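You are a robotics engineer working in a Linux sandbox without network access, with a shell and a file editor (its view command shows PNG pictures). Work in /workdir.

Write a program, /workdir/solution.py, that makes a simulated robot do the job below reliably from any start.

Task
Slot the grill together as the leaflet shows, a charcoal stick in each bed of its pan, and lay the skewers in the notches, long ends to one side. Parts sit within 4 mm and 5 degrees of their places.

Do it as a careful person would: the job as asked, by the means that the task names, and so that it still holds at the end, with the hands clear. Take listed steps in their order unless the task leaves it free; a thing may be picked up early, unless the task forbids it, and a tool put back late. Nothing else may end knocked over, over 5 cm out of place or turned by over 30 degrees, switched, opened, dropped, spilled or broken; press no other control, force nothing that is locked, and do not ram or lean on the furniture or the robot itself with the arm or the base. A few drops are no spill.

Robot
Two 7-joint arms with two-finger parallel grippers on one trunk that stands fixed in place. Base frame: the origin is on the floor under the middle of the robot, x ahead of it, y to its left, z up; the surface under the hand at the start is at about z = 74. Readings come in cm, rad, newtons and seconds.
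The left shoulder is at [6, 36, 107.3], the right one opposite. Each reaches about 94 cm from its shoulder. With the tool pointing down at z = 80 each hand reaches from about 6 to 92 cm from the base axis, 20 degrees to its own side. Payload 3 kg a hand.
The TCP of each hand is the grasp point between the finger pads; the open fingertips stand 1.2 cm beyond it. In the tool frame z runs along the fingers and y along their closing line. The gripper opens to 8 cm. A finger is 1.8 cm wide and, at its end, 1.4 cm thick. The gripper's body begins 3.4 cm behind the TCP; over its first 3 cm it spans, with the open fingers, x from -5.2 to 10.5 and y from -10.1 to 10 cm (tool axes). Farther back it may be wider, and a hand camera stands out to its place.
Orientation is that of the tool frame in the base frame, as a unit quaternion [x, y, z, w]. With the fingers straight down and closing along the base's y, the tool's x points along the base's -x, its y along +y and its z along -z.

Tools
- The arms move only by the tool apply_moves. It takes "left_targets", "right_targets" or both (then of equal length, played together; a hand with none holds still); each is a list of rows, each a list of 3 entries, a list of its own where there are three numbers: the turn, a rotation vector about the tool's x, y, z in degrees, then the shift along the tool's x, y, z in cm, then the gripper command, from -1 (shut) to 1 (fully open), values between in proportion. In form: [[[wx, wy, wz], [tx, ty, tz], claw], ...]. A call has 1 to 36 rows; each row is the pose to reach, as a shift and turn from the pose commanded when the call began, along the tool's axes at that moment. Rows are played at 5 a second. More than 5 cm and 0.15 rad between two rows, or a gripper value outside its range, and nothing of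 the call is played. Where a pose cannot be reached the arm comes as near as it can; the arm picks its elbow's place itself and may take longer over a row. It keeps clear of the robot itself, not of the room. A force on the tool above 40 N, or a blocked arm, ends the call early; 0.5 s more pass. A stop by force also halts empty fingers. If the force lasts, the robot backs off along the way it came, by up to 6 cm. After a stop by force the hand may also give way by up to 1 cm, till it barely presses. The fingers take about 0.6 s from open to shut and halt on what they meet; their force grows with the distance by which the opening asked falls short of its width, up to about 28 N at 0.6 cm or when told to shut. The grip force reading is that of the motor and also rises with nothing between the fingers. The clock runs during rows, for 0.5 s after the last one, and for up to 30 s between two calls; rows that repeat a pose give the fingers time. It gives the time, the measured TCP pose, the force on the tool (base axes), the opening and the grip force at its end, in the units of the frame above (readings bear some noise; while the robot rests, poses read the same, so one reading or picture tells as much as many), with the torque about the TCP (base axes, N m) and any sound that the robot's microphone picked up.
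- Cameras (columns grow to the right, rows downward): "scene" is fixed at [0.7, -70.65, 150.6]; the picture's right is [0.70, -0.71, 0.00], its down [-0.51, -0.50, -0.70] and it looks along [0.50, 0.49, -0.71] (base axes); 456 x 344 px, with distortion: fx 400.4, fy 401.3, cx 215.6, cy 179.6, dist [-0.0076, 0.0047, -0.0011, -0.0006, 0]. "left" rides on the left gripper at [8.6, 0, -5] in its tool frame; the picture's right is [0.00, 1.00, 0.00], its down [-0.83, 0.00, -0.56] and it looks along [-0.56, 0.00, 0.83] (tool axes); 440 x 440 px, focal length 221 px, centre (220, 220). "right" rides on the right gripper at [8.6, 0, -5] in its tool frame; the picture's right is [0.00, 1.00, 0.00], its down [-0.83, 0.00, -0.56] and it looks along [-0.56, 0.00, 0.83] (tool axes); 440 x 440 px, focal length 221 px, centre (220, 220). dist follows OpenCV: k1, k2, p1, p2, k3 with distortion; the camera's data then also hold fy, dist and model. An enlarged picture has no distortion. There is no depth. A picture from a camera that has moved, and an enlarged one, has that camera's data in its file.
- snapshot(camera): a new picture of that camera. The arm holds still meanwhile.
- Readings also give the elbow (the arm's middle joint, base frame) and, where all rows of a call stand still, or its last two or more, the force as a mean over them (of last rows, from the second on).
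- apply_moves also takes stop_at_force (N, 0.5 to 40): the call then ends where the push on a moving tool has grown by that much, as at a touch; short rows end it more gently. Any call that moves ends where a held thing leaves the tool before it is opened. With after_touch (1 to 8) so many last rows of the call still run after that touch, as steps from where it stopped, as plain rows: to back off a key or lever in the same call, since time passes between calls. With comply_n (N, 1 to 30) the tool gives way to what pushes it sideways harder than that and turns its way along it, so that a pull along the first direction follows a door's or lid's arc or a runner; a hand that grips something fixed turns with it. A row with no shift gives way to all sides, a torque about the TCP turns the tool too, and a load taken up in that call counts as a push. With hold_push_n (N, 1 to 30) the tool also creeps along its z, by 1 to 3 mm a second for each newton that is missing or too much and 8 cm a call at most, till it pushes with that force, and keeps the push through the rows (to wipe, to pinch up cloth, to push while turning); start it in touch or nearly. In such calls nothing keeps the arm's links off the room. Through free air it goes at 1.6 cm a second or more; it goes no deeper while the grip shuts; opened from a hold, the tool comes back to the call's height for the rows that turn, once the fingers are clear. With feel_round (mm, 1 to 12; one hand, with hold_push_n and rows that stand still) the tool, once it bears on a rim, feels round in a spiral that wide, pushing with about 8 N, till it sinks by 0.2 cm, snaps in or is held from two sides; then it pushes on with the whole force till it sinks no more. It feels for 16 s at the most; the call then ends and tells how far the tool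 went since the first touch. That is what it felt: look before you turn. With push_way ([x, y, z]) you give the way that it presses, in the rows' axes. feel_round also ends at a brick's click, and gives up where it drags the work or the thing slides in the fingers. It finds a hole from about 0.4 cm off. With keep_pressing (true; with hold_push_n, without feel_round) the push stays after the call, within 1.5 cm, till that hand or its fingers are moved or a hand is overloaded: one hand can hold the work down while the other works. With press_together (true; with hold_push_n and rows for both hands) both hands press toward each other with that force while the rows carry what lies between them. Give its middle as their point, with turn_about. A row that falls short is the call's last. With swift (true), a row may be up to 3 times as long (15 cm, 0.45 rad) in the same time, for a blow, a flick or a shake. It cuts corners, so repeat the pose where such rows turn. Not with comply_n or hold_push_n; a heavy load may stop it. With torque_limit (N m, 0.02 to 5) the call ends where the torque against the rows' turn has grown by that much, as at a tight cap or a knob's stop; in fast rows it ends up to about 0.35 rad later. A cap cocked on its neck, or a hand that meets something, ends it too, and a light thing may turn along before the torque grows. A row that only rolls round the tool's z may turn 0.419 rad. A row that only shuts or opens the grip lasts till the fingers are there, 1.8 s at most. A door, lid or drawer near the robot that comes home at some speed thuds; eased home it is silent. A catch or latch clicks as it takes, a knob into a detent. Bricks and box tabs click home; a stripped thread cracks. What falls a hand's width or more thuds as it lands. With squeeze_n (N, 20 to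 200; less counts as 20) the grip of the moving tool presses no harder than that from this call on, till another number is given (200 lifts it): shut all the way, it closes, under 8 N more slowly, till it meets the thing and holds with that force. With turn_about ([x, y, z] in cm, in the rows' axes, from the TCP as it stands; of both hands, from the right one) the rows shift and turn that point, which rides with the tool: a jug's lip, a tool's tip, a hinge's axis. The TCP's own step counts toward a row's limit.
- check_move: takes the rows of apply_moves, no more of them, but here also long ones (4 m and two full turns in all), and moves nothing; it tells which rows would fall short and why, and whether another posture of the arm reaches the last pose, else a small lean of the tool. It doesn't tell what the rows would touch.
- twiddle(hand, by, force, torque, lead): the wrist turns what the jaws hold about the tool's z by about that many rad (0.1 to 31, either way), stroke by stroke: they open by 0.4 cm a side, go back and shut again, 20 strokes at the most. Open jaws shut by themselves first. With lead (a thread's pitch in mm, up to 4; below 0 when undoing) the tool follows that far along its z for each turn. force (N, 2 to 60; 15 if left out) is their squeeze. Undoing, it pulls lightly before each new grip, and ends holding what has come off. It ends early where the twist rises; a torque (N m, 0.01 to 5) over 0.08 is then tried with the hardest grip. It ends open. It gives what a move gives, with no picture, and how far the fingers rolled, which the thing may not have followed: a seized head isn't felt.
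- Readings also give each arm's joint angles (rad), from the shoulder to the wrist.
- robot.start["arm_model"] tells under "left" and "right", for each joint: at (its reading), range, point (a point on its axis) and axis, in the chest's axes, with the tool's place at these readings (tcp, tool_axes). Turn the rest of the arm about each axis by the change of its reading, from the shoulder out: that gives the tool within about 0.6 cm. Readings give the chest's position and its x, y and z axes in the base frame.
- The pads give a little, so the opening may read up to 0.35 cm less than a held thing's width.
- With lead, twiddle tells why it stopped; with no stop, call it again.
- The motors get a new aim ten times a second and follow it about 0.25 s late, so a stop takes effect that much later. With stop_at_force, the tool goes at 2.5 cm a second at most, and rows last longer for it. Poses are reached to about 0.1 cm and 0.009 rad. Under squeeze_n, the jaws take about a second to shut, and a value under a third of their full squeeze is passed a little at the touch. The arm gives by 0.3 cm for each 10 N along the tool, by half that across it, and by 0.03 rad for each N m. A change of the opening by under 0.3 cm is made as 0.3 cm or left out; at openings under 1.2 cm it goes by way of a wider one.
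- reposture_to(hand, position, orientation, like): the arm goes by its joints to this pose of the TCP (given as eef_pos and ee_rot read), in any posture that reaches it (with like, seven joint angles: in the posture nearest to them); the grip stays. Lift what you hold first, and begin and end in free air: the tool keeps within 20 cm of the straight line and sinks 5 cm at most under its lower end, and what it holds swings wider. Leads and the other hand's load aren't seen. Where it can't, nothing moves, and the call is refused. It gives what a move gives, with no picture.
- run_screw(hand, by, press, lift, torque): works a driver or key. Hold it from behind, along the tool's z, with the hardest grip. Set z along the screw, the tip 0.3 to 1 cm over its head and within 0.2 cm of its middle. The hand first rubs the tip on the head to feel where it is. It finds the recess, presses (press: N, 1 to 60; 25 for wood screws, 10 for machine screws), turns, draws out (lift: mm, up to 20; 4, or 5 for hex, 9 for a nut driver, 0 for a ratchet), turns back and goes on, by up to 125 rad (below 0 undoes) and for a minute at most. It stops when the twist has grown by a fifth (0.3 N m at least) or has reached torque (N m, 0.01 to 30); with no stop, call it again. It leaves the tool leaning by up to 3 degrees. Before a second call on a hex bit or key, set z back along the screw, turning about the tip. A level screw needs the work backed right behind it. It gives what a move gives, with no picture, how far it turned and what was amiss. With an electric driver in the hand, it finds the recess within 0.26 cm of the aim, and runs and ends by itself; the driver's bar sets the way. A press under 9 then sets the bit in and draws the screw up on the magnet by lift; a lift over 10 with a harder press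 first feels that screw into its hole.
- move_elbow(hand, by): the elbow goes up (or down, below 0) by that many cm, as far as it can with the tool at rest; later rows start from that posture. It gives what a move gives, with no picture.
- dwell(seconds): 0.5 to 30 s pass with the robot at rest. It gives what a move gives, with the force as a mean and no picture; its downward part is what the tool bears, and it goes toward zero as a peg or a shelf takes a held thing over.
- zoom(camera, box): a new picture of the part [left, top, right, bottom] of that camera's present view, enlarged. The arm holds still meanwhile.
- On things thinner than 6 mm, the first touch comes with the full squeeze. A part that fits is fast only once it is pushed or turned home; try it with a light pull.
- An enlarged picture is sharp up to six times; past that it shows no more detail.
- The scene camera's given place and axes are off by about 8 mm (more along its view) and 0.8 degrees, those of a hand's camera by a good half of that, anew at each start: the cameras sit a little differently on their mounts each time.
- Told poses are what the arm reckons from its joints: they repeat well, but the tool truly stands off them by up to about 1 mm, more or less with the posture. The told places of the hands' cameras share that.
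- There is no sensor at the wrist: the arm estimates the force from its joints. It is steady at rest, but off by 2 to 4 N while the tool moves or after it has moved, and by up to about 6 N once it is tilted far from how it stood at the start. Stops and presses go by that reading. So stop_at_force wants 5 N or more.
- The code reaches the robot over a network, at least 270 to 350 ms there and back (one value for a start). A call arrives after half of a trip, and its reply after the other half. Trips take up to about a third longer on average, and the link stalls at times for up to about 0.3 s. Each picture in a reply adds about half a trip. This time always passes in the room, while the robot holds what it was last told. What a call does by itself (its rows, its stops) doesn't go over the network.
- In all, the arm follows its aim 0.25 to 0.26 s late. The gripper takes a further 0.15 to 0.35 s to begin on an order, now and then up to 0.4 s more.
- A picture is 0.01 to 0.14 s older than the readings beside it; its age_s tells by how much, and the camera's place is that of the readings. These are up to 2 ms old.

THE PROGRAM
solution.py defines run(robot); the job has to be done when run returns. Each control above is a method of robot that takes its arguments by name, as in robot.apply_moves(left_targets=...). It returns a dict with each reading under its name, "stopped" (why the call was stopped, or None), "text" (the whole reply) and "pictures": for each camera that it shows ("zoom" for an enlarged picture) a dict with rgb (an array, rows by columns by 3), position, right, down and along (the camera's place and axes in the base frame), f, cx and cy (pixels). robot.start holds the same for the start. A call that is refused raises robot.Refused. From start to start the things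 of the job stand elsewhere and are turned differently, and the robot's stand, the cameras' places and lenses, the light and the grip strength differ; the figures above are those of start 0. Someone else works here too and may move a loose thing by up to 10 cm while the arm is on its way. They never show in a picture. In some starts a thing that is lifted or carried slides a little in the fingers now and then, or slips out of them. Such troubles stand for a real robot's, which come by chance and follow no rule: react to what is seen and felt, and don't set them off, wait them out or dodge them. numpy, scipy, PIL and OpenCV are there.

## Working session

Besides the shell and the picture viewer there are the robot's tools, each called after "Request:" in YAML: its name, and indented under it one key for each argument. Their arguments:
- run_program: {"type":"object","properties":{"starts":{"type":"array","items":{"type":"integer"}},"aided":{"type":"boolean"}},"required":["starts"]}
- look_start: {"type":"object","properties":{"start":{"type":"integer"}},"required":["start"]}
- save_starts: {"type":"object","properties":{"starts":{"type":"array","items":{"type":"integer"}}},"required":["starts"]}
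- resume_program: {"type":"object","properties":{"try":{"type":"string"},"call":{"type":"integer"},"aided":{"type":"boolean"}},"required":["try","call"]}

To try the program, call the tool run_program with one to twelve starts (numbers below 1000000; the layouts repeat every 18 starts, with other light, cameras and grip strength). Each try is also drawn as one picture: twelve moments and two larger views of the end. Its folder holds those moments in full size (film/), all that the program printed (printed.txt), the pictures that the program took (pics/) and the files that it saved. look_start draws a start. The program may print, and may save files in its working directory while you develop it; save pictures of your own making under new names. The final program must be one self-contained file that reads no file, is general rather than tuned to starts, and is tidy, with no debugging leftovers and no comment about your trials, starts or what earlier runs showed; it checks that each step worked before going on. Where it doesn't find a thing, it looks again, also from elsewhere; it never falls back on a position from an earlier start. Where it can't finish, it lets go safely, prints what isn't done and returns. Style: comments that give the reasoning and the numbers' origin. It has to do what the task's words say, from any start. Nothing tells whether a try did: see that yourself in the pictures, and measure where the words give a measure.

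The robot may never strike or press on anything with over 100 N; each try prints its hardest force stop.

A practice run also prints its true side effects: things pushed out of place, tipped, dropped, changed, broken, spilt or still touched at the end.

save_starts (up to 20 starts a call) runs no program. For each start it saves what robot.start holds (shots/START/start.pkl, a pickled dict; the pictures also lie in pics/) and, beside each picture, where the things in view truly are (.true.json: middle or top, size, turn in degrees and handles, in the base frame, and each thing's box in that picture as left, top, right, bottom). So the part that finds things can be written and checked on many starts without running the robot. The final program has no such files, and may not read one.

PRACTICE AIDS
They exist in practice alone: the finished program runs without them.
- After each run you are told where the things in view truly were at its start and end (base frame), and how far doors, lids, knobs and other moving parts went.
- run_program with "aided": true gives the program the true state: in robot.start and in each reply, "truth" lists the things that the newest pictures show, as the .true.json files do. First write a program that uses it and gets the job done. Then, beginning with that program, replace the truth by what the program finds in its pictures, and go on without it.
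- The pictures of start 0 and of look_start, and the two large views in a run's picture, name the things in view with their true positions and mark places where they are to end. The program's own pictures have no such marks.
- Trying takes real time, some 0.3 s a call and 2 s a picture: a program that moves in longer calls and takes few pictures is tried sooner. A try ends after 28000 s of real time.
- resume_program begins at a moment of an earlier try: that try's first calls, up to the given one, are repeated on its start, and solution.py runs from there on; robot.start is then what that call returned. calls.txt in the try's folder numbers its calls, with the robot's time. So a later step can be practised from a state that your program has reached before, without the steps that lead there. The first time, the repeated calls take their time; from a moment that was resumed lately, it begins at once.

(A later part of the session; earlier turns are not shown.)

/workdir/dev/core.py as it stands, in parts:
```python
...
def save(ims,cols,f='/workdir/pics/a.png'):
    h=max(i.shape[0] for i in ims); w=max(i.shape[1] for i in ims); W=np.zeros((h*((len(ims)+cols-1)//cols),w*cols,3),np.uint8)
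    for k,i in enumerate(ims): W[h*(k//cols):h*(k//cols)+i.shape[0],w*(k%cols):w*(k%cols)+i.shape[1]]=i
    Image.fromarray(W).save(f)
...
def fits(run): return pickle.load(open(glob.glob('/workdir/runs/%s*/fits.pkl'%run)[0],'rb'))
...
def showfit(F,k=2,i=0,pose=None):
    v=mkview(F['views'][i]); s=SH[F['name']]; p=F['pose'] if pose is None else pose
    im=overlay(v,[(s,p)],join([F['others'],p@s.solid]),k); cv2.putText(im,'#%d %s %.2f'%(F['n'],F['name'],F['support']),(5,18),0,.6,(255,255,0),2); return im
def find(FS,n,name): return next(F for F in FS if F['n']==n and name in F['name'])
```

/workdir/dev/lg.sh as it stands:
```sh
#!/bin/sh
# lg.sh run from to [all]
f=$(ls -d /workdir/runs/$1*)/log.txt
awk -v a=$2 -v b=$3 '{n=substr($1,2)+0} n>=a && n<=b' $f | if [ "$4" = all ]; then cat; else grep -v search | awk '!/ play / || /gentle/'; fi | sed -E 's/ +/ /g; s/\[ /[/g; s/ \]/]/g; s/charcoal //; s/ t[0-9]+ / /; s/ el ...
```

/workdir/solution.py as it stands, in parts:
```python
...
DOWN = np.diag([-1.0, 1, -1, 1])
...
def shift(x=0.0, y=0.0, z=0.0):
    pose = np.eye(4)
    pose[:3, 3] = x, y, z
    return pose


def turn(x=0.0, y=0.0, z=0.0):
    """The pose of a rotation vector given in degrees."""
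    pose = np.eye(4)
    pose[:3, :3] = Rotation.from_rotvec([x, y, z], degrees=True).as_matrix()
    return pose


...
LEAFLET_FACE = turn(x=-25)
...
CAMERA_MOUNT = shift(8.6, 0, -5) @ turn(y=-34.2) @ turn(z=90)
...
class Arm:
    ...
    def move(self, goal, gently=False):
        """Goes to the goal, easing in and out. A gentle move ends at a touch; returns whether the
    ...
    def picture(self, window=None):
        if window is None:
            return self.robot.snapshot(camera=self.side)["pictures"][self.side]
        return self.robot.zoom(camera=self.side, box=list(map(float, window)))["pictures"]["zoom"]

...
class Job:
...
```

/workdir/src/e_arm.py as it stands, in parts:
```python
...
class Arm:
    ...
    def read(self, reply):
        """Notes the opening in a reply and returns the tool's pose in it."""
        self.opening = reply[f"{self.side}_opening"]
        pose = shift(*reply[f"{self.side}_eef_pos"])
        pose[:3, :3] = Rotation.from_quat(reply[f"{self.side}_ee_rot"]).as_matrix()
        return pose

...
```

Request:
run_program:
  starts: [2,3,10,12]
  aided: true

```text
start 2: the program ran to its end; ended at 274 s after 106 calls; force stops 0; side effects: none; picture: runs/012_start2/film.png
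truly, at the start (base frame, cm): grill base middle [65.2, -9.0, 76.0], turned -84.0 degrees; grill end plate middle [59.1, 14.8, 79.8], turned -94.0 degrees; notched side plate middle [59.6, 22.7, 78.6], turned -4.0 degrees; grill end plate middle [58.8, 10.8, 79.8], turned -94.0 degrees; notched side plate middle [59.3, 18.8, 78.6], turned -4.0 degrees; charcoal pan middle [48.7, -9.2, 75.2], turned 83.0 degrees; charcoal stick middle [79.3, 30.7, 75.5], turned 45.0 degrees; charcoal stick middle [43.6, 11.1, 75.5], turned -139.0 degrees; charcoal stick middle [57.0, 32.1, 75.5], turned -3.0 degrees; charcoal stick middle [82.3, 18.4, 75.5], turned 13.0 degrees; pork skewer middle [48.0, -39.9, 76.1], turned -5.0 degrees; pork skewer middle [42.2, -38.2, 75.1], turned 178.0 degrees; pork skewer middle [56.6, -40.7, 76.1], turned -5.0 degrees; pork skewer middle [60.8, -41.1, 76.1], turned -5.0 degrees; pork skewer middle [65.1, -41.5, 76.1], turned -5.0 degrees; pork skewer middle [69.4, -41.9, 76.1], turned -5.0 degrees
truly, at the end (base frame, cm): grill base middle [65.2, -9.0, 76.0], turned -84.0 degrees; grill end plate middle [64.0, 3.4, 80.6], turned -84.0 degrees; notched side plate middle [59.6, 22.7, 78.6], turned -4.0 degrees; grill end plate middle [66.5, -21.4, 80.6], turned -84.0 degrees; notched side plate middle [59.3, 18.7, 78.6], turned -4.0 degrees; charcoal pan middle [65.3, -9.0, 81.7], turned 95.0 degrees; charcoal stick middle [43.6, 11.1, 75.5], turned -139.0 degrees; charcoal stick middle [62.7, 29.4, 75.5], turned 3.0 degrees; pork skewer middle [48.0, -39.9, 76.1], turned -5.0 degrees; pork skewer middle [42.2, -38.2, 75.1], turned 178.0 degrees; pork skewer middle [56.6, -40.7, 76.1], turned -5.0 degrees; pork skewer middle [60.8,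 -41.1, 76.1], turned -5.0 degrees; pork skewer middle [65.1, -41.5, 76.1], turned -5.0 degrees; pork skewer middle [69.4, -41.9, 76.1], turned -5.0 degrees; pork skewer middle [73.7, -42.3, 76.1], turned -5.0 degrees
Trouble: the hand met something on its way to the charcoal stick.
calls 106 time 274 cpu 47

start 3: the program ran to its end; ended at 417 s after 163 calls; force stops 0; side effects: none; picture: runs/012_start3/film.png
truly, at the start (base frame, cm): grill base middle [62.7, 3.8, 76.0], turned -91.0 degrees; grill end plate middle [57.0, 33.1, 79.8], turned -105.0 degrees; notched side plate middle [59.2, 40.8, 78.6], turned -15.0 degrees; grill end plate middle [56.0, 29.2, 79.8], turned -105.0 degrees; notched side plate middle [58.1, 36.9, 78.6], turned -15.0 degrees; charcoal pan middle [47.6, 6.2, 75.2], turned -93.0 degrees; charcoal stick middle [43.1, 25.0, 75.5], turned -66.0 degrees; charcoal stick middle [64.7, 55.9, 75.5], turned -164.0 degrees; charcoal stick middle [81.3, 19.0, 75.5], turned 144.0 degrees; charcoal stick middle [70.9, 27.0, 75.5], turned 169.0 degrees; pork skewer middle [42.7, -28.7, 75.2], turned 81.0 degrees; pork skewer middle [51.6, -27.3, 76.1], turned 3.0 degrees; pork skewer middle [55.9, -27.1, 76.1], turned 3.0 degrees; pork skewer middle [60.2, -26.9, 76.1], turned 3.0 degrees; pork skewer middle [64.5, -26.7, 76.1], turned 3.0 degrees; pork skewer middle [68.8, -26.5, 76.1], turned 3.0 degrees
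truly, at the end (base frame, cm): grill base middle [62.7, 3.8, 76.0], turned -91.0 degrees; grill end plate middle [62.8, 16.3, 80.6], turned -91.0 degrees; notched side plate middle [59.2, 40.8, 78.6], turned -15.0 degrees; grill end plate middle [62.5, -8.7, 80.6], turned -91.0 degrees; notched side plate middle [58.1, 36.9, 78.6], turned -15.0 degrees; charcoal pan middle [62.7, 3.7, 81.7], turned -90.0 degrees; charcoal stick middle [62.5, 0.9, 82.4], turned -91.0 degrees; charcoal stick middle [64.7, 55.9, 75.5], turned -164.0 degrees; charcoal stick middle [62.6, -4.6, 82.4], turned 90.0 degrees; charcoal stick middle [85.5, 1.8, 75.5], turned 1.0 degrees; pork skewer middle [42.7, -28.7, 75.2], turned 81.0 degrees; pork skewer middle [51.6, -27.3, 76.1], turned 3.0 degrees; pork skewer middle [55.9, -27.1, 76.1], turned 3.0 degrees; pork skewer middle [60.2, -26.9, 76.1], turned 3.0 degrees; pork skewer middle [64.5, -26.7, 76.1], turned 3.0 degrees; pork skewer middle [68.8, -26.5, 76.1], turned 3.0 degrees
Trouble: the fingers missed the charcoal stick.
calls 163 time 417 cpu 54

start 10: the program ran to its end; ended at 488 s after 193 calls; force stops 0; side effects: none; picture: runs/012_start10/film.png
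truly, at the start (base frame, cm): grill base middle [63.6, -10.2, 76.0], turned -85.0 degrees; grill end plate middle [68.3, 14.2, 79.8], turned -94.0 degrees; notched side plate middle [68.9, 22.2, 78.6], turned -4.0 degrees; grill end plate middle [68.0, 10.2, 79.8], turned -94.0 degrees; notched side plate middle [68.6, 18.2, 78.6], turned -4.0 degrees; charcoal pan middle [47.2, -5.9, 75.2], turned -87.0 degrees; charcoal stick middle [44.8, 21.7, 75.5], turned 124.0 degrees; charcoal stick middle [43.3, 12.6, 75.5], turned -109.0 degrees; charcoal stick middle [53.7, 36.6, 75.5], turned 133.0 degrees; charcoal stick middle [79.9, 32.8, 75.5], turned 177.0 degrees; pork skewer middle [49.2, -45.6, 76.1], turned 0.0 degrees; pork skewer middle [53.5, -45.6, 76.1], turned 0.0 degrees; pork skewer middle [42.7, -40.7, 75.1], turned -174.0 degrees; pork skewer middle [62.1, -45.5, 76.1], turned 0.0 degrees; pork skewer middle [66.4, -45.5, 76.1], turned 0.0 degrees; pork skewer middle [79.7, -14.4, 75.1], turned -173.0 degrees
truly, at the end (base frame, cm): grill base middle [63.6, -10.2, 76.0], turned -85.0 degrees; grill end plate middle [62.5, 2.3, 80.6], turned -85.0 degrees; notched side plate middle [68.9, 22.2, 78.6], turned -4.0 degrees; grill end plate middle [64.8, -22.6, 80.6], turned -85.0 degrees; notched side plate middle [68.6, 18.2, 78.6], turned -4.0 degrees; charcoal pan middle [63.7, -10.1, 81.7], turned -85.0 degrees; charcoal stick middle [64.4, -18.3, 82.4], turned 95.0 degrees; charcoal stick middle [63.9, -12.9, 82.4], turned -85.0 degrees; charcoal stick middle [62.9, -1.9, 82.4], turned 95.0 degrees; charcoal stick middle [63.5, -7.3, 82.4], turned 95.0 degrees; pork skewer middle [49.2, -45.6, 76.1], turned 0.0 degrees; pork skewer middle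 [53.5, -45.6, 76.1], turned 0.0 degrees; pork skewer middle [42.7, -40.7, 75.1], turned -174.0 degrees; pork skewer middle [62.1, -45.5, 76.1], turned 0.0 degrees; pork skewer middle [66.4, -45.5, 76.1], turned 0.0 degrees; pork skewer middle [71.6, -30.0, 75.1], turned 90.0 degrees
Trouble: there is no way to get a charcoal stick to its place.
calls 193 time 488 cpu 54

start 12: the program ran to its end; ended at 930 s after 354 calls; force stops 0; side effects: none; picture: runs/012_start12/film.png
truly, at the start (base frame, cm): grill base middle [55.5, 2.5, 76.0], turned -88.0 degrees; grill end plate middle [44.6, 30.2, 79.8], turned -93.0 degrees; notched side plate middle [45.0, 38.2, 78.6], turned -3.0 degrees; grill end plate middle [44.4, 26.2, 79.8], turned -93.0 degrees; notched side plate middle [44.8, 34.2, 78.6], turned -3.0 degrees; charcoal pan middle [39.9, 6.8, 75.2], turned -87.0 degrees; charcoal stick middle [36.1, 47.6, 75.5], turned -116.0 degrees; charcoal stick middle [73.7, 25.5, 75.5], turned 76.0 degrees; charcoal stick middle [52.8, 49.8, 75.5], turned 85.0 degrees; charcoal stick middle [68.7, 50.4, 75.5], turned 95.0 degrees; pork skewer middle [30.3, -29.7, 75.1], turned 4.0 degrees; pork skewer middle [41.9, -26.1, 76.1], turned -3.0 degrees; pork skewer middle [46.2, -26.3, 76.1], turned -3.0 degrees; pork skewer middle [50.5, -26.5, 76.1], turned -3.0 degrees; pork skewer middle [54.8, -26.8, 76.1], turned -3.0 degrees; pork skewer middle [59.1, -27.0, 76.1], turned -3.0 degrees
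truly, at the end (base frame, cm): grill base middle [55.5, 2.5, 76.0], turned -88.0 degrees; grill end plate middle [55.1, 15.0, 80.6], turned -88.0 degrees; notched side plate middle [51.1, 2.3, 84.4], turned -88.0 degrees; grill end plate middle [56.1, -10.0, 80.6], turned -88.0 degrees; notched side plate middle [60.0, 2.7, 84.4], turned -88.0 degrees; charcoal pan middle [55.5, 2.5, 81.7], turned -88.0 degrees; charcoal stick middle [55.2, 10.9, 82.4], turned -88.0 degrees; charcoal stick middle [55.8, -5.7, 82.4], turned 92.0 degrees; charcoal stick middle [55.5, 5.3, 82.4], turned 92.0 degrees; charcoal stick middle [55.7, -0.2, 82.4], turned 92.0 degrees; pork skewer middle [52.7, -4.4, 87.6], turned 92.0 degrees; pork skewer middle [52.2, 12.6, 87.6], turned -88.0 degrees; pork skewer middle [52.4, 9.2, 87.6], turned -88.0 degrees; pork skewer middle [52.5, 5.8, 87.6], turned -88.0 degrees; pork skewer middle [52.7, 2.4, 87.6], turned -88.0 degrees; pork skewer middle [52.5, -1.0, 87.6], turned -88.0 degrees
calls 354 time 930 cpu 120
```

```bash
cd /workdir; ls -la --time-style=full-iso runs/012*/log.txt runs/012*/solution.py | awk '{print $7,$9}'; echo; dev/lg.sh 012_start2 92 110 | cut -c1-125; echo; dev/lg.sh 012_start3 135 170| cut -c1-125; echo; dev/lg.sh 012_start10 100 200 | grep PLAN
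```

```text
08:54:21.872891126 runs/012_start10/log.txt
08:43:25.302797751 runs/012_start10/solution.py
09:06:25.930160566 runs/012_start12/log.txt
08:43:25.518380787 runs/012_start12/solution.py
08:50:00.458022015 runs/012_start2/log.txt
08:43:25.057296203 runs/012_start2/solution.py
08:52:51.354846857 runs/012_start3/log.txt
08:43:25.630712856 runs/012_start3/solution.py

#92 fit base 1 [65.25 -8.97 73.97] y95.5 step [-0.03 0.01 -0.03 0. 0 0.02] sup 0.95 err [0.05 0.03 -0.03]
#92 fit pan 1 [65.32 -8.95 88.02] y95.4 step [0 -0.01 -0.01 -0.41 0.12 0.07] sup 0.76 err [0.02 0.05 -0.08]
#94 play l 21 [69.09 -8.6 83.05] y95.5 off 0.08 0.3 op 0.27 F [0.8, 0.7, -1.7]
#95 fit pan 1 [65.28 -8.94 80.5] y95.5 step [0. 0. 0.01 0.06 0.02 0.] sup 0.76 err [-0.03 -0.04 -0.1]
#98 fit pan 1 [65.3 -8.9 80.43] y95.5 step [0.04 -0.02 -0.07 0.46 -0.15 0.07] sup 0.92 err [0. 0.1 -0.07]
#98 PLAN left stick cost 0.2 from [57.03 32.09 75.48] y-93.3 to [65.52 -11.75 82.37] y-174.5 grip [0. 0. -0.62 0. 0. 0.] 4.7s
#102 fit stick 1 [57.07 32.13 75.49] y-93.3 step [-0.04 0.04 -0.01 0. 0.01 -0.05] sup 1.00 err [0.07 0.03 -0.01]
#104 REPLY stopped in row 15 (left hand): the force on the tool changed by as much as was asked; the commanded pose now lies 
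#104 play l 18 [57.07 32.13 76.11] y86.7 off 1.27 0.5 op 5.17 F [-0.6, -0.6, 0.1]

#136 fit stick 1 [42.98 25.04 75.49] y-156.2 step [0.04 0. -0.01 0. -0.01 -0.01] sup 1.00 err [-0.12 0.04 -0.01]
#138 play r 17 [42.98 25.04 76.11] y-156.2 off 0.05 0.2 op 5.15 F [-0.2, -0.5, -2.7]
#144 fit base 1 [62.6 3.73 74.05] y-90.7 step [0.04 -0.07 0.05 -0.07 0.03 0.03] sup 0.79 err [-0.1 -0.07 0.05]
#144 fit pan 1 [62.6 3.69 80.46] y89.8 step [-0.01 0.02 0.01 0.3 -0.02 -0.] sup 0.84 err [-0.09 -0.01 -0.04]
#144 fit stick 1 [62.79 1.02 86.32] y179.7 step [-0.2 -0.01 -0.17 0.01 -0.23 -0.06] sup 0.99 err [-0.01 0.02 -0.08]
#146 play r 12 [62.37 0.92 83.33] y179.4 off 0.05 0.4 op 3.33 F [1.1, 0.1, -2.9]
#147 fit stick 1 [62.48 0.94 82.7] y179.2 step [0.04 0. 0.01 -0.04 0.13 0.06] sup 0.95 err [-0.02 0.04 -0.]
#150 fit stick 1 [62.45 0.94 82.33] y179.2 step [0.03 0 -0.37 0.03 0.12 -0.05] sup 0.97 err [-0.05 0.04 -0.07]
#150 PLAN left stick cost 0.1 from [78.05 6. 75.49] y-89.6 to [62.64 6.53 82.45] y179.3 grip [0. 0. -0.62 0. 0. 0.] 3.6s
#156 fit stick 1 [78.04 5.99 75.49] y-89.7 step [0.01 -0.01 -0.01 0. 0.01 -0.05] sup 1.00 err [-0.06 0.09 -0.01]
#158 play l 18 [78.04 5.99 76.11] y90.3 off 0.07 0.5 op 5.2 F [-0.2, -0.7, 0.1]

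#113 PLAN right stick cost 0.1 from [44.75 21.74 75.49] y33.8 to [64.43 -18.53 82.37] y5.1 grip [0. 0. -0.62 0 0 -180.] 0.6s
#134 PLAN right stick cost 0.1 from [43.32 12.68 75.5] y-18.5 to [63.96 -12.88 82.51] y5.1 grip [0. 0. -0.62 0. 0. 0.] 5.1s
#153 PLAN left stick cost 0.1 from [79.79 32.87 75.49] y-91.8 to [63.53 -7.27 82.49] y-174.9 grip [0. 0. -0.62 0. 0. 0.] 3.2s
#172 PLAN left stick cost 0.1 from [53.72 36.57 75.49] y42.7 to [62.93 -1.8 82.38] y5.1 grip [0. 0. -0.62 0 0 -180.] 2.4s
```

View /workdir/runs/012_start12/film.png

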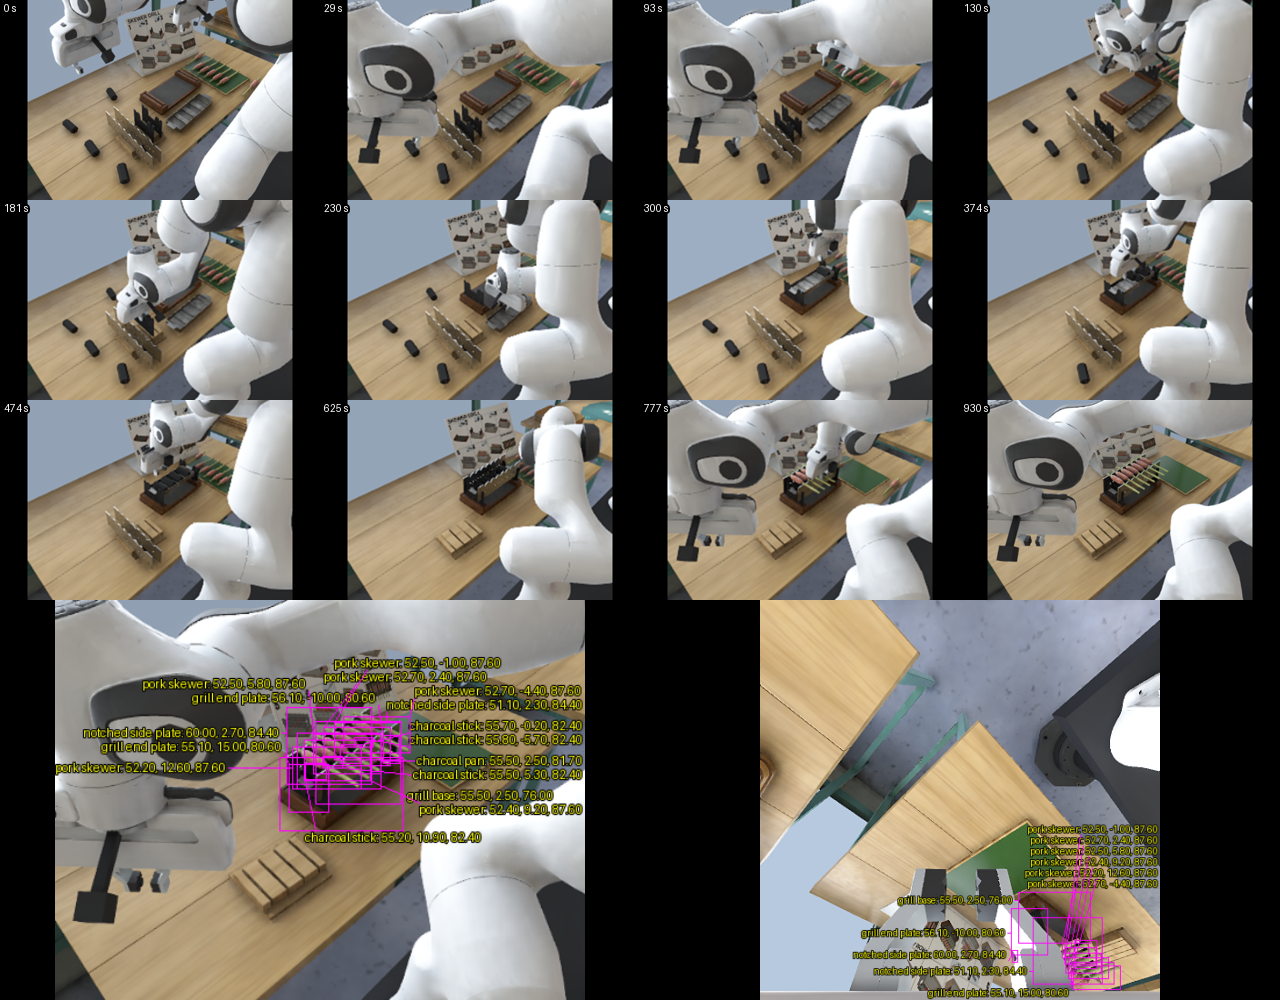

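```bash
cd /workdir && dev/lg.sh 012_start12 183 300 | sed -E 's/ step \[[^]]*\]//' | cut -c1-120
```

```text
#184 fit plate holder 1 [44.78 32.25 73.92] y-2.3 sup 0.83 
#184 fit side plate 1 [44.84 34.23 74.79] y-2.6 sup 0.87 err [0.04 0.14 -0.01]
#188 fit side plate 1 [44.83 34.17 74.77] y-2.4 sup 0.93 err [0.03 0.01 -0.03]
#190 play l 18 [44.82 34.23 80.17] y177.6 off 0.10 0.3 op 1.75 F [-1.7, -2.2, 2.2]
#197 fit base 1 [55.59 2.55 73.91] y92.4 sup 0.84 err [0.09 0.05 -0.09]
#198 fit base 1 [55.62 2.59 74.06] y92.1 sup 0.94 err [0.12 0.08 0.06]
#198 fit side plate 1 [60.06 2.83 87.51] y-87.6 sup 0.92 err [0.07 0.03 -0.09]
#200 play l 20 [60.08 2.69 86.03] y92.2 off 0.05 0.3 op 0.31 F [-0.7, -3.1, -3.9]
#201 fit base 1 [55.62 2.58 74.05] y92.1 sup 0.95 err [0.12 0.08 0.05]
#201 fit side plate 1 [60.1 2.74 80.65] y-87.4 sup 0.89 err [-0.01 0.02 -0.15]
#205 fit base 1 [55.61 2.6 74.03] y92.0 sup 0.83 err [0.12 0.09 0.03]
#205 fit side plate 2 [60.15 2.73 80.56] y-87.7 sup 0.94 err [0.12 0.02 -0.04]
#205 PLAN left side plate cost 0.2 from [45.02 38.25 74.72] y-2.3 to [51.09 2.35 80.51] y-87.6 grip [0. 0. -5.4 0. 0. 0.
#209 fit plate holder 1 [44.72 32.17 73.91] y-2.4 sup 0.77 
#209 fit side plate 1 [44.99 38.19 74.7] y-2.6 sup 0.80 err [0. -0.05 -0.1]
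#213 fit side plate 1 [45. 38.35 74.71] y-2.5 sup 0.87 err [0.01 0.06 -0.09]
#215 play l 18 [45.02 38.22 80.11] y177.5 off 0.05 0.3 op 1.8 F [0.3, -1.5, 1.3]
#222 fit base 1 [55.58 2.54 73.9] y92.3 sup 0.87 err [0.08 0.04 -0.1]
#223 fit base 1 [55.68 2.46 74.12] y92.2 sup 0.89 err [0.18 -0.04 0.12]
#223 fit side plate 1 [51.17 2.38 87.49] y-87.5 sup 0.89 err [0.07 0. -0.21]
#225 play l 20 [51.1 2.33 86.01] y92.4 off 0.02 0.4 op 0.31 F [-1.8, -2.2, -3.8]
#226 fit base 1 [55.65 2.47 74.09] y92.0 sup 0.82 err [0.15 -0.04 0.09]
#226 fit side plate 1 [51.11 2.36 80.68] y-87.7 sup 0.96 err [0.02 0.04 -0.12]
#230 fit base 1 [55.69 2.46 73.92] y92.1 sup 0.77 err [0.18 -0.04 -0.08]
#230 fit side plate 2 [51.11 2.36 80.63] y-87.8 sup 0.95 err [0.09 -0.04 0.03]
#230 PLAN left skewer cost 1.1 from [42.28 -22.9 76.27] y-93.2 to [55.17 12.72 87.55] y-177.7 grip [-6.3 0. -0.4 0. 0. 0
#234 fit skewer 1 [42.19 -22.95 76.21] y-93.2 sup 0.99 err [0.12 0.01 0.04]
#236 play l 18 [41.84 -29.24 76.47] y86.8 off 0.02 0.2 op 2.59 F [-1.6, -2.4, 2.1]
#242 fit base 1 [55.56 2.51 73.88] y92.4 sup 0.75 err [0.06 0.01 -0.12]
#242 fit skewer 1 [54.97 12.65 91.42] y-177.4 sup 0.88 err [-0.18 -0.09 -0.06]
#244 play l 12 [48.99 12.47 88.14] y2.3 off 0.08 0.5 op 0.74 F [-1.0, -2.0, 2.6]
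#245 fit skewer 1 [55.16 12.72 87.54] y-178.1 sup 0.95 err [-0.19 0.02 -0.15]
#248 fit skewer 1 [55.29 12.72 87.58] y-177.9 sup 1.00 err [-0.06 0. -0.04]
#248 PLAN left skewer cost 0.7 from [46.55 -23.16 76.16] y-93.2 to [55.29 9.31 87.51] y-177.6 grip [-6.3 0. -0.4 0. 0. 0
#251 fit skewer 1 [46.48 -23.19 76.16] y-93.2 sup 0.99 err [0.11 -0.03 0.]
#253 play l 18 [46.13 -29.48 76.44] y86.8 off 0.04 0.3 op 2.65 F [-0.6, -2.6, 2.0]
#258 fit base 1 [55.55 2.49 73.8] y92.2 sup 0.82 err [0.05 -0.01 -0.2]
#258 fit skewer 1 [55.05 9.31 91.93] y-177.4 sup 0.86 err [-0.19 -0.03 -0.08]
#260 play l 14 [49.22 9.08 88.06] y2.2 off 0.03 0.4 op 0.74 F [-2.2, -0.7, 2.2]
#261 fit skewer 1 [55.18 9.23 87.43] y-177.9 sup 0.97 err [-0.36 -0.08 -0.17]
#264 fit skewer 1 [55.52 9.33 87.53] y-177.9 sup 1.00 err [-0.03 0.02 -0.07]
#264 PLAN right skewer cost 1.4 from [50.83 -23.38 76.13] y-93.2 to [55.43 5.9 87.44] y-177.8 grip [-6.3 0. -0.4 0. 0. 0
#268 fit skewer 1 [50.78 -23.45 76.11] y-93.3 sup 1.00 err [0.1 -0.09 -0.]
#270 play r 17 [50.42 -29.74 76.49] y86.7 off 0.09 0.5 op 2.57 F [-1.2, 0.0, 1.7]
#276 fit base 1 [55.54 2.46 73.89] y92.1 sup 0.73 err [0.04 -0.04 -0.11]
#276 fit skewer 1 [55.25 5.79 91.82] y-177.9 sup 0.96 err [-0.1 -0.03 0.01]
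#278 play r 13 [49.24 5.66 88.23] y2.1 off 0.03 0.2 op 0.77 F [-1.2, 0.5, 2.6]
#279 fit skewer 1 [55.55 5.81 87.71] y-177.9 sup 0.94 err [-0.1 -0.01 0.01]
#282 fit skewer 1 [55.61 5.88 87.66] y-178.1 sup 1.00 err [-0.04 -0.02 0.05]
#282 PLAN right skewer cost 1.5 from [55.12 -23.56 76.09] y-93.1 to [55.56 2.47 87.53] y-177.9 grip [-6.3 0. -0.4 0. 0. 
#286 fit skewer 1 [55.09 -23.7 76.09] y-93.3 sup 1.00 err [0.11 -0.04 -0.02]
#288 play r 17 [54.73 -29.99 76.47] y86.7 off 0.09 0.2 op 2.57 F [-0.5, 0.3, 2.3]
#294 fit base 1 [55.56 2.45 73.92] y92.1 sup 0.85 err [0.07 -0.05 -0.08]
#294 fit skewer 1 [55.55 2.44 92.08] y-178.0 sup 0.94 err [-0.2 -0.07 0.25]
#296 play r 14 [49.5 2.23 88.13] y2.2 off 0.07 0.2 op 0.77 F [-1.4, 0.8, 1.9]
#297 fit skewer 1 [55.76 2.45 87.67] y-178.0 sup 0.98 err [-0.09 -0.06 0.05]
#300 fit skewer 1 [55.81 2.47 87.67] y-178.1 sup 0.99 err [-0.03 -0.04 0.05]
#300 PLAN right skewer cost 0.4 from [59.42 -23.85 76.04] y-93.1 to [55.72 -0.95 87.56] y-177.9 grip [-6.3 0. -0.4 0. 0.
```

```bash
cd /workdir && cat src/[a-z]_*.py > solution.py && cat >> solution.py <<'E'

def run(robot):
    from PIL import Image
    J=Job(robot); arm=J.arms[1]
    L=shift(85.9,-34.18,74)@turn(z=-88.2)@LEAFLET_FACE
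    for n,(u,w) in enumerate([(15,6),(5,6)]):
        m=(L@shift(u,0,w))[:3,3]; e=28
        pose=shift(*m)@turn(y=e)@shift(-27)@turn(y=-e)@DOWN@turn(y=e-56)@shift(*-CAMERA_MOUNT[:3,3])
        arm.move(pose)
        Image.fromarray(arm.picture([160,160,280,280])['rgb']).save('z%d.png'%n)
        Image.fromarray(arm.picture([183,183,257,257])['rgb']).save('y%d.png'%n)
E
```

```text
(no output)
```

Request:
run_program:
  starts: [2]

```text
start 2: the program ran to its end; ended at 8 s after 6 calls; force stops 0; side effects: none; picture: runs/013_start2/film.png
truly, at the start (base frame, cm): grill base middle [65.2, -9.0, 76.0], turned -84.0 degrees; grill end plate middle [59.1, 14.8, 79.8], turned -94.0 degrees; notched side plate middle [59.6, 22.7, 78.6], turned -4.0 degrees; grill end plate middle [58.8, 10.8, 79.8], turned -94.0 degrees; notched side plate middle [59.3, 18.8, 78.6], turned -4.0 degrees; charcoal pan middle [48.7, -9.2, 75.2], turned 83.0 degrees; charcoal stick middle [79.3, 30.7, 75.5], turned 45.0 degrees; charcoal stick middle [43.6, 11.1, 75.5], turned -139.0 degrees; charcoal stick middle [57.0, 32.1, 75.5], turned -3.0 degrees; charcoal stick middle [82.3, 18.4, 75.5], turned 13.0 degrees; pork skewer middle [48.0, -39.9, 76.1], turned -5.0 degrees; pork skewer middle [42.2, -38.2, 75.1], turned 178.0 degrees; pork skewer middle [56.6, -40.7, 76.1], turned -5.0 degrees; pork skewer middle [60.8, -41.1, 76.1], turned -5.0 degrees; pork skewer middle [65.1, -41.5, 76.1], turned -5.0 degrees; pork skewer middle [69.4, -41.9, 76.1], turned -5.0 degrees
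truly, at the end (base frame, cm): grill base middle [65.2, -9.0, 76.0], turned -84.0 degrees; grill end plate middle [59.1, 14.8, 79.8], turned -94.0 degrees; notched side plate middle [59.6, 22.7, 78.6], turned -4.0 degrees; grill end plate middle [58.8, 10.8, 79.8], turned -94.0 degrees; notched side plate middle [59.3, 18.8, 78.6], turned -4.0 degrees; charcoal pan middle [48.7, -9.2, 75.2], turned 83.0 degrees; charcoal stick middle [79.3, 30.7, 75.5], turned 45.0 degrees; charcoal stick middle [43.6, 11.1, 75.5], turned -139.0 degrees; charcoal stick middle [57.0, 32.1, 75.5], turned -3.0 degrees; charcoal stick middle [82.3, 18.4, 75.5], turned 13.0 degrees; pork skewer middle [48.0, -39.9, 76.1], turned -5.0 degrees; pork skewer middle [42.2, -38.2, 75.1], turned 178.0 degrees; pork skewer middle [56.6, -40.7, 76.1], turned -5.0 degrees; pork skewer middle [60.8, -41.1, 76.1], turned -5.0 degrees; pork skewer middle [65.1, -41.5, 76.1], turned -5.0 degrees; pork skewer middle [69.4, -41.9, 76.1], turned -5.0 degrees
```

```bash
cd /workdir && python - <<'E'
exec(open('/workdir/dev/core.py').read())
d=glob.glob('runs/013*')[0]
save([cv2.resize(np.array(Image.open(f'{d}/{n}.png')),None,fx=1.5,fy=1.5,interpolation=cv2.INTER_CUBIC) for n in ('z0','y0','z1','y1')],2)
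E
```

```text
(no output)
```

View /workdir/pics/a.png

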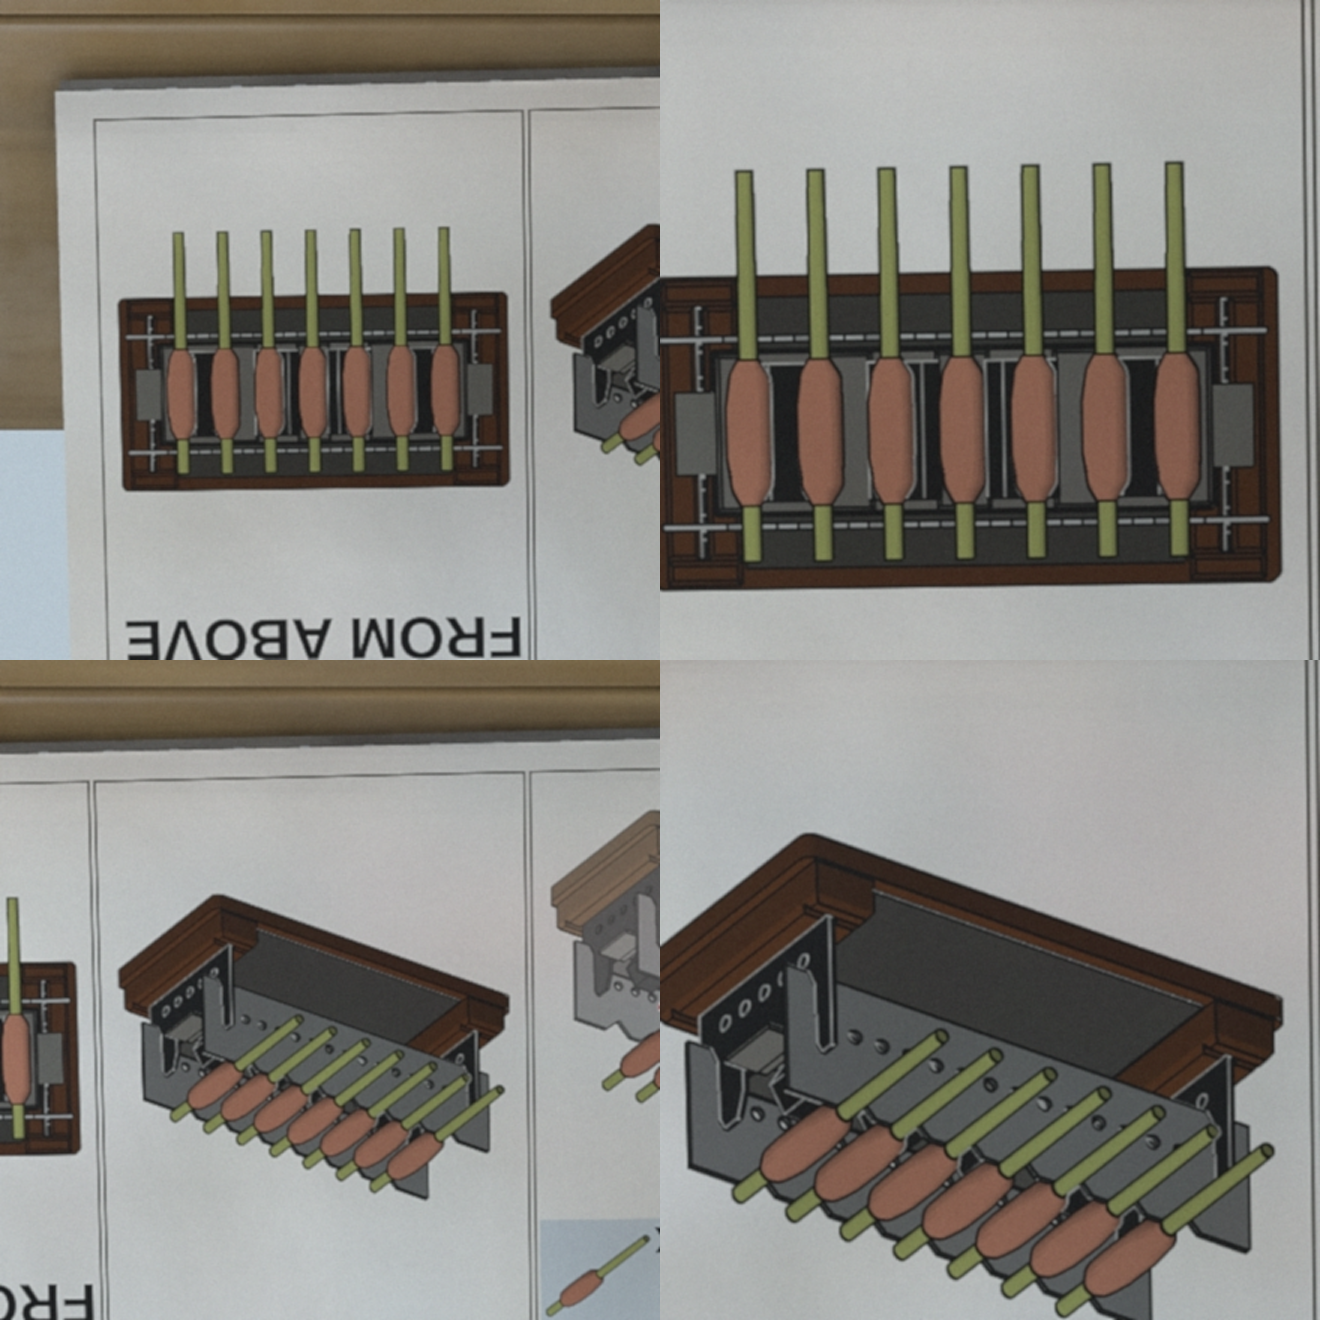

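```bash
cd /workdir && python - <<'E'
exec(open('/workdir/dev/core.py').read())
FS=fits('012_start12')
save([showfit(find(FS,n,s),1.05) for n,s in ((251,'skewer'),(258,'skewer'),(261,'skewer'),(264,'skewer'),(294,'skewer'),(201,'side'))],3)
E
```

```text
(no output)
```

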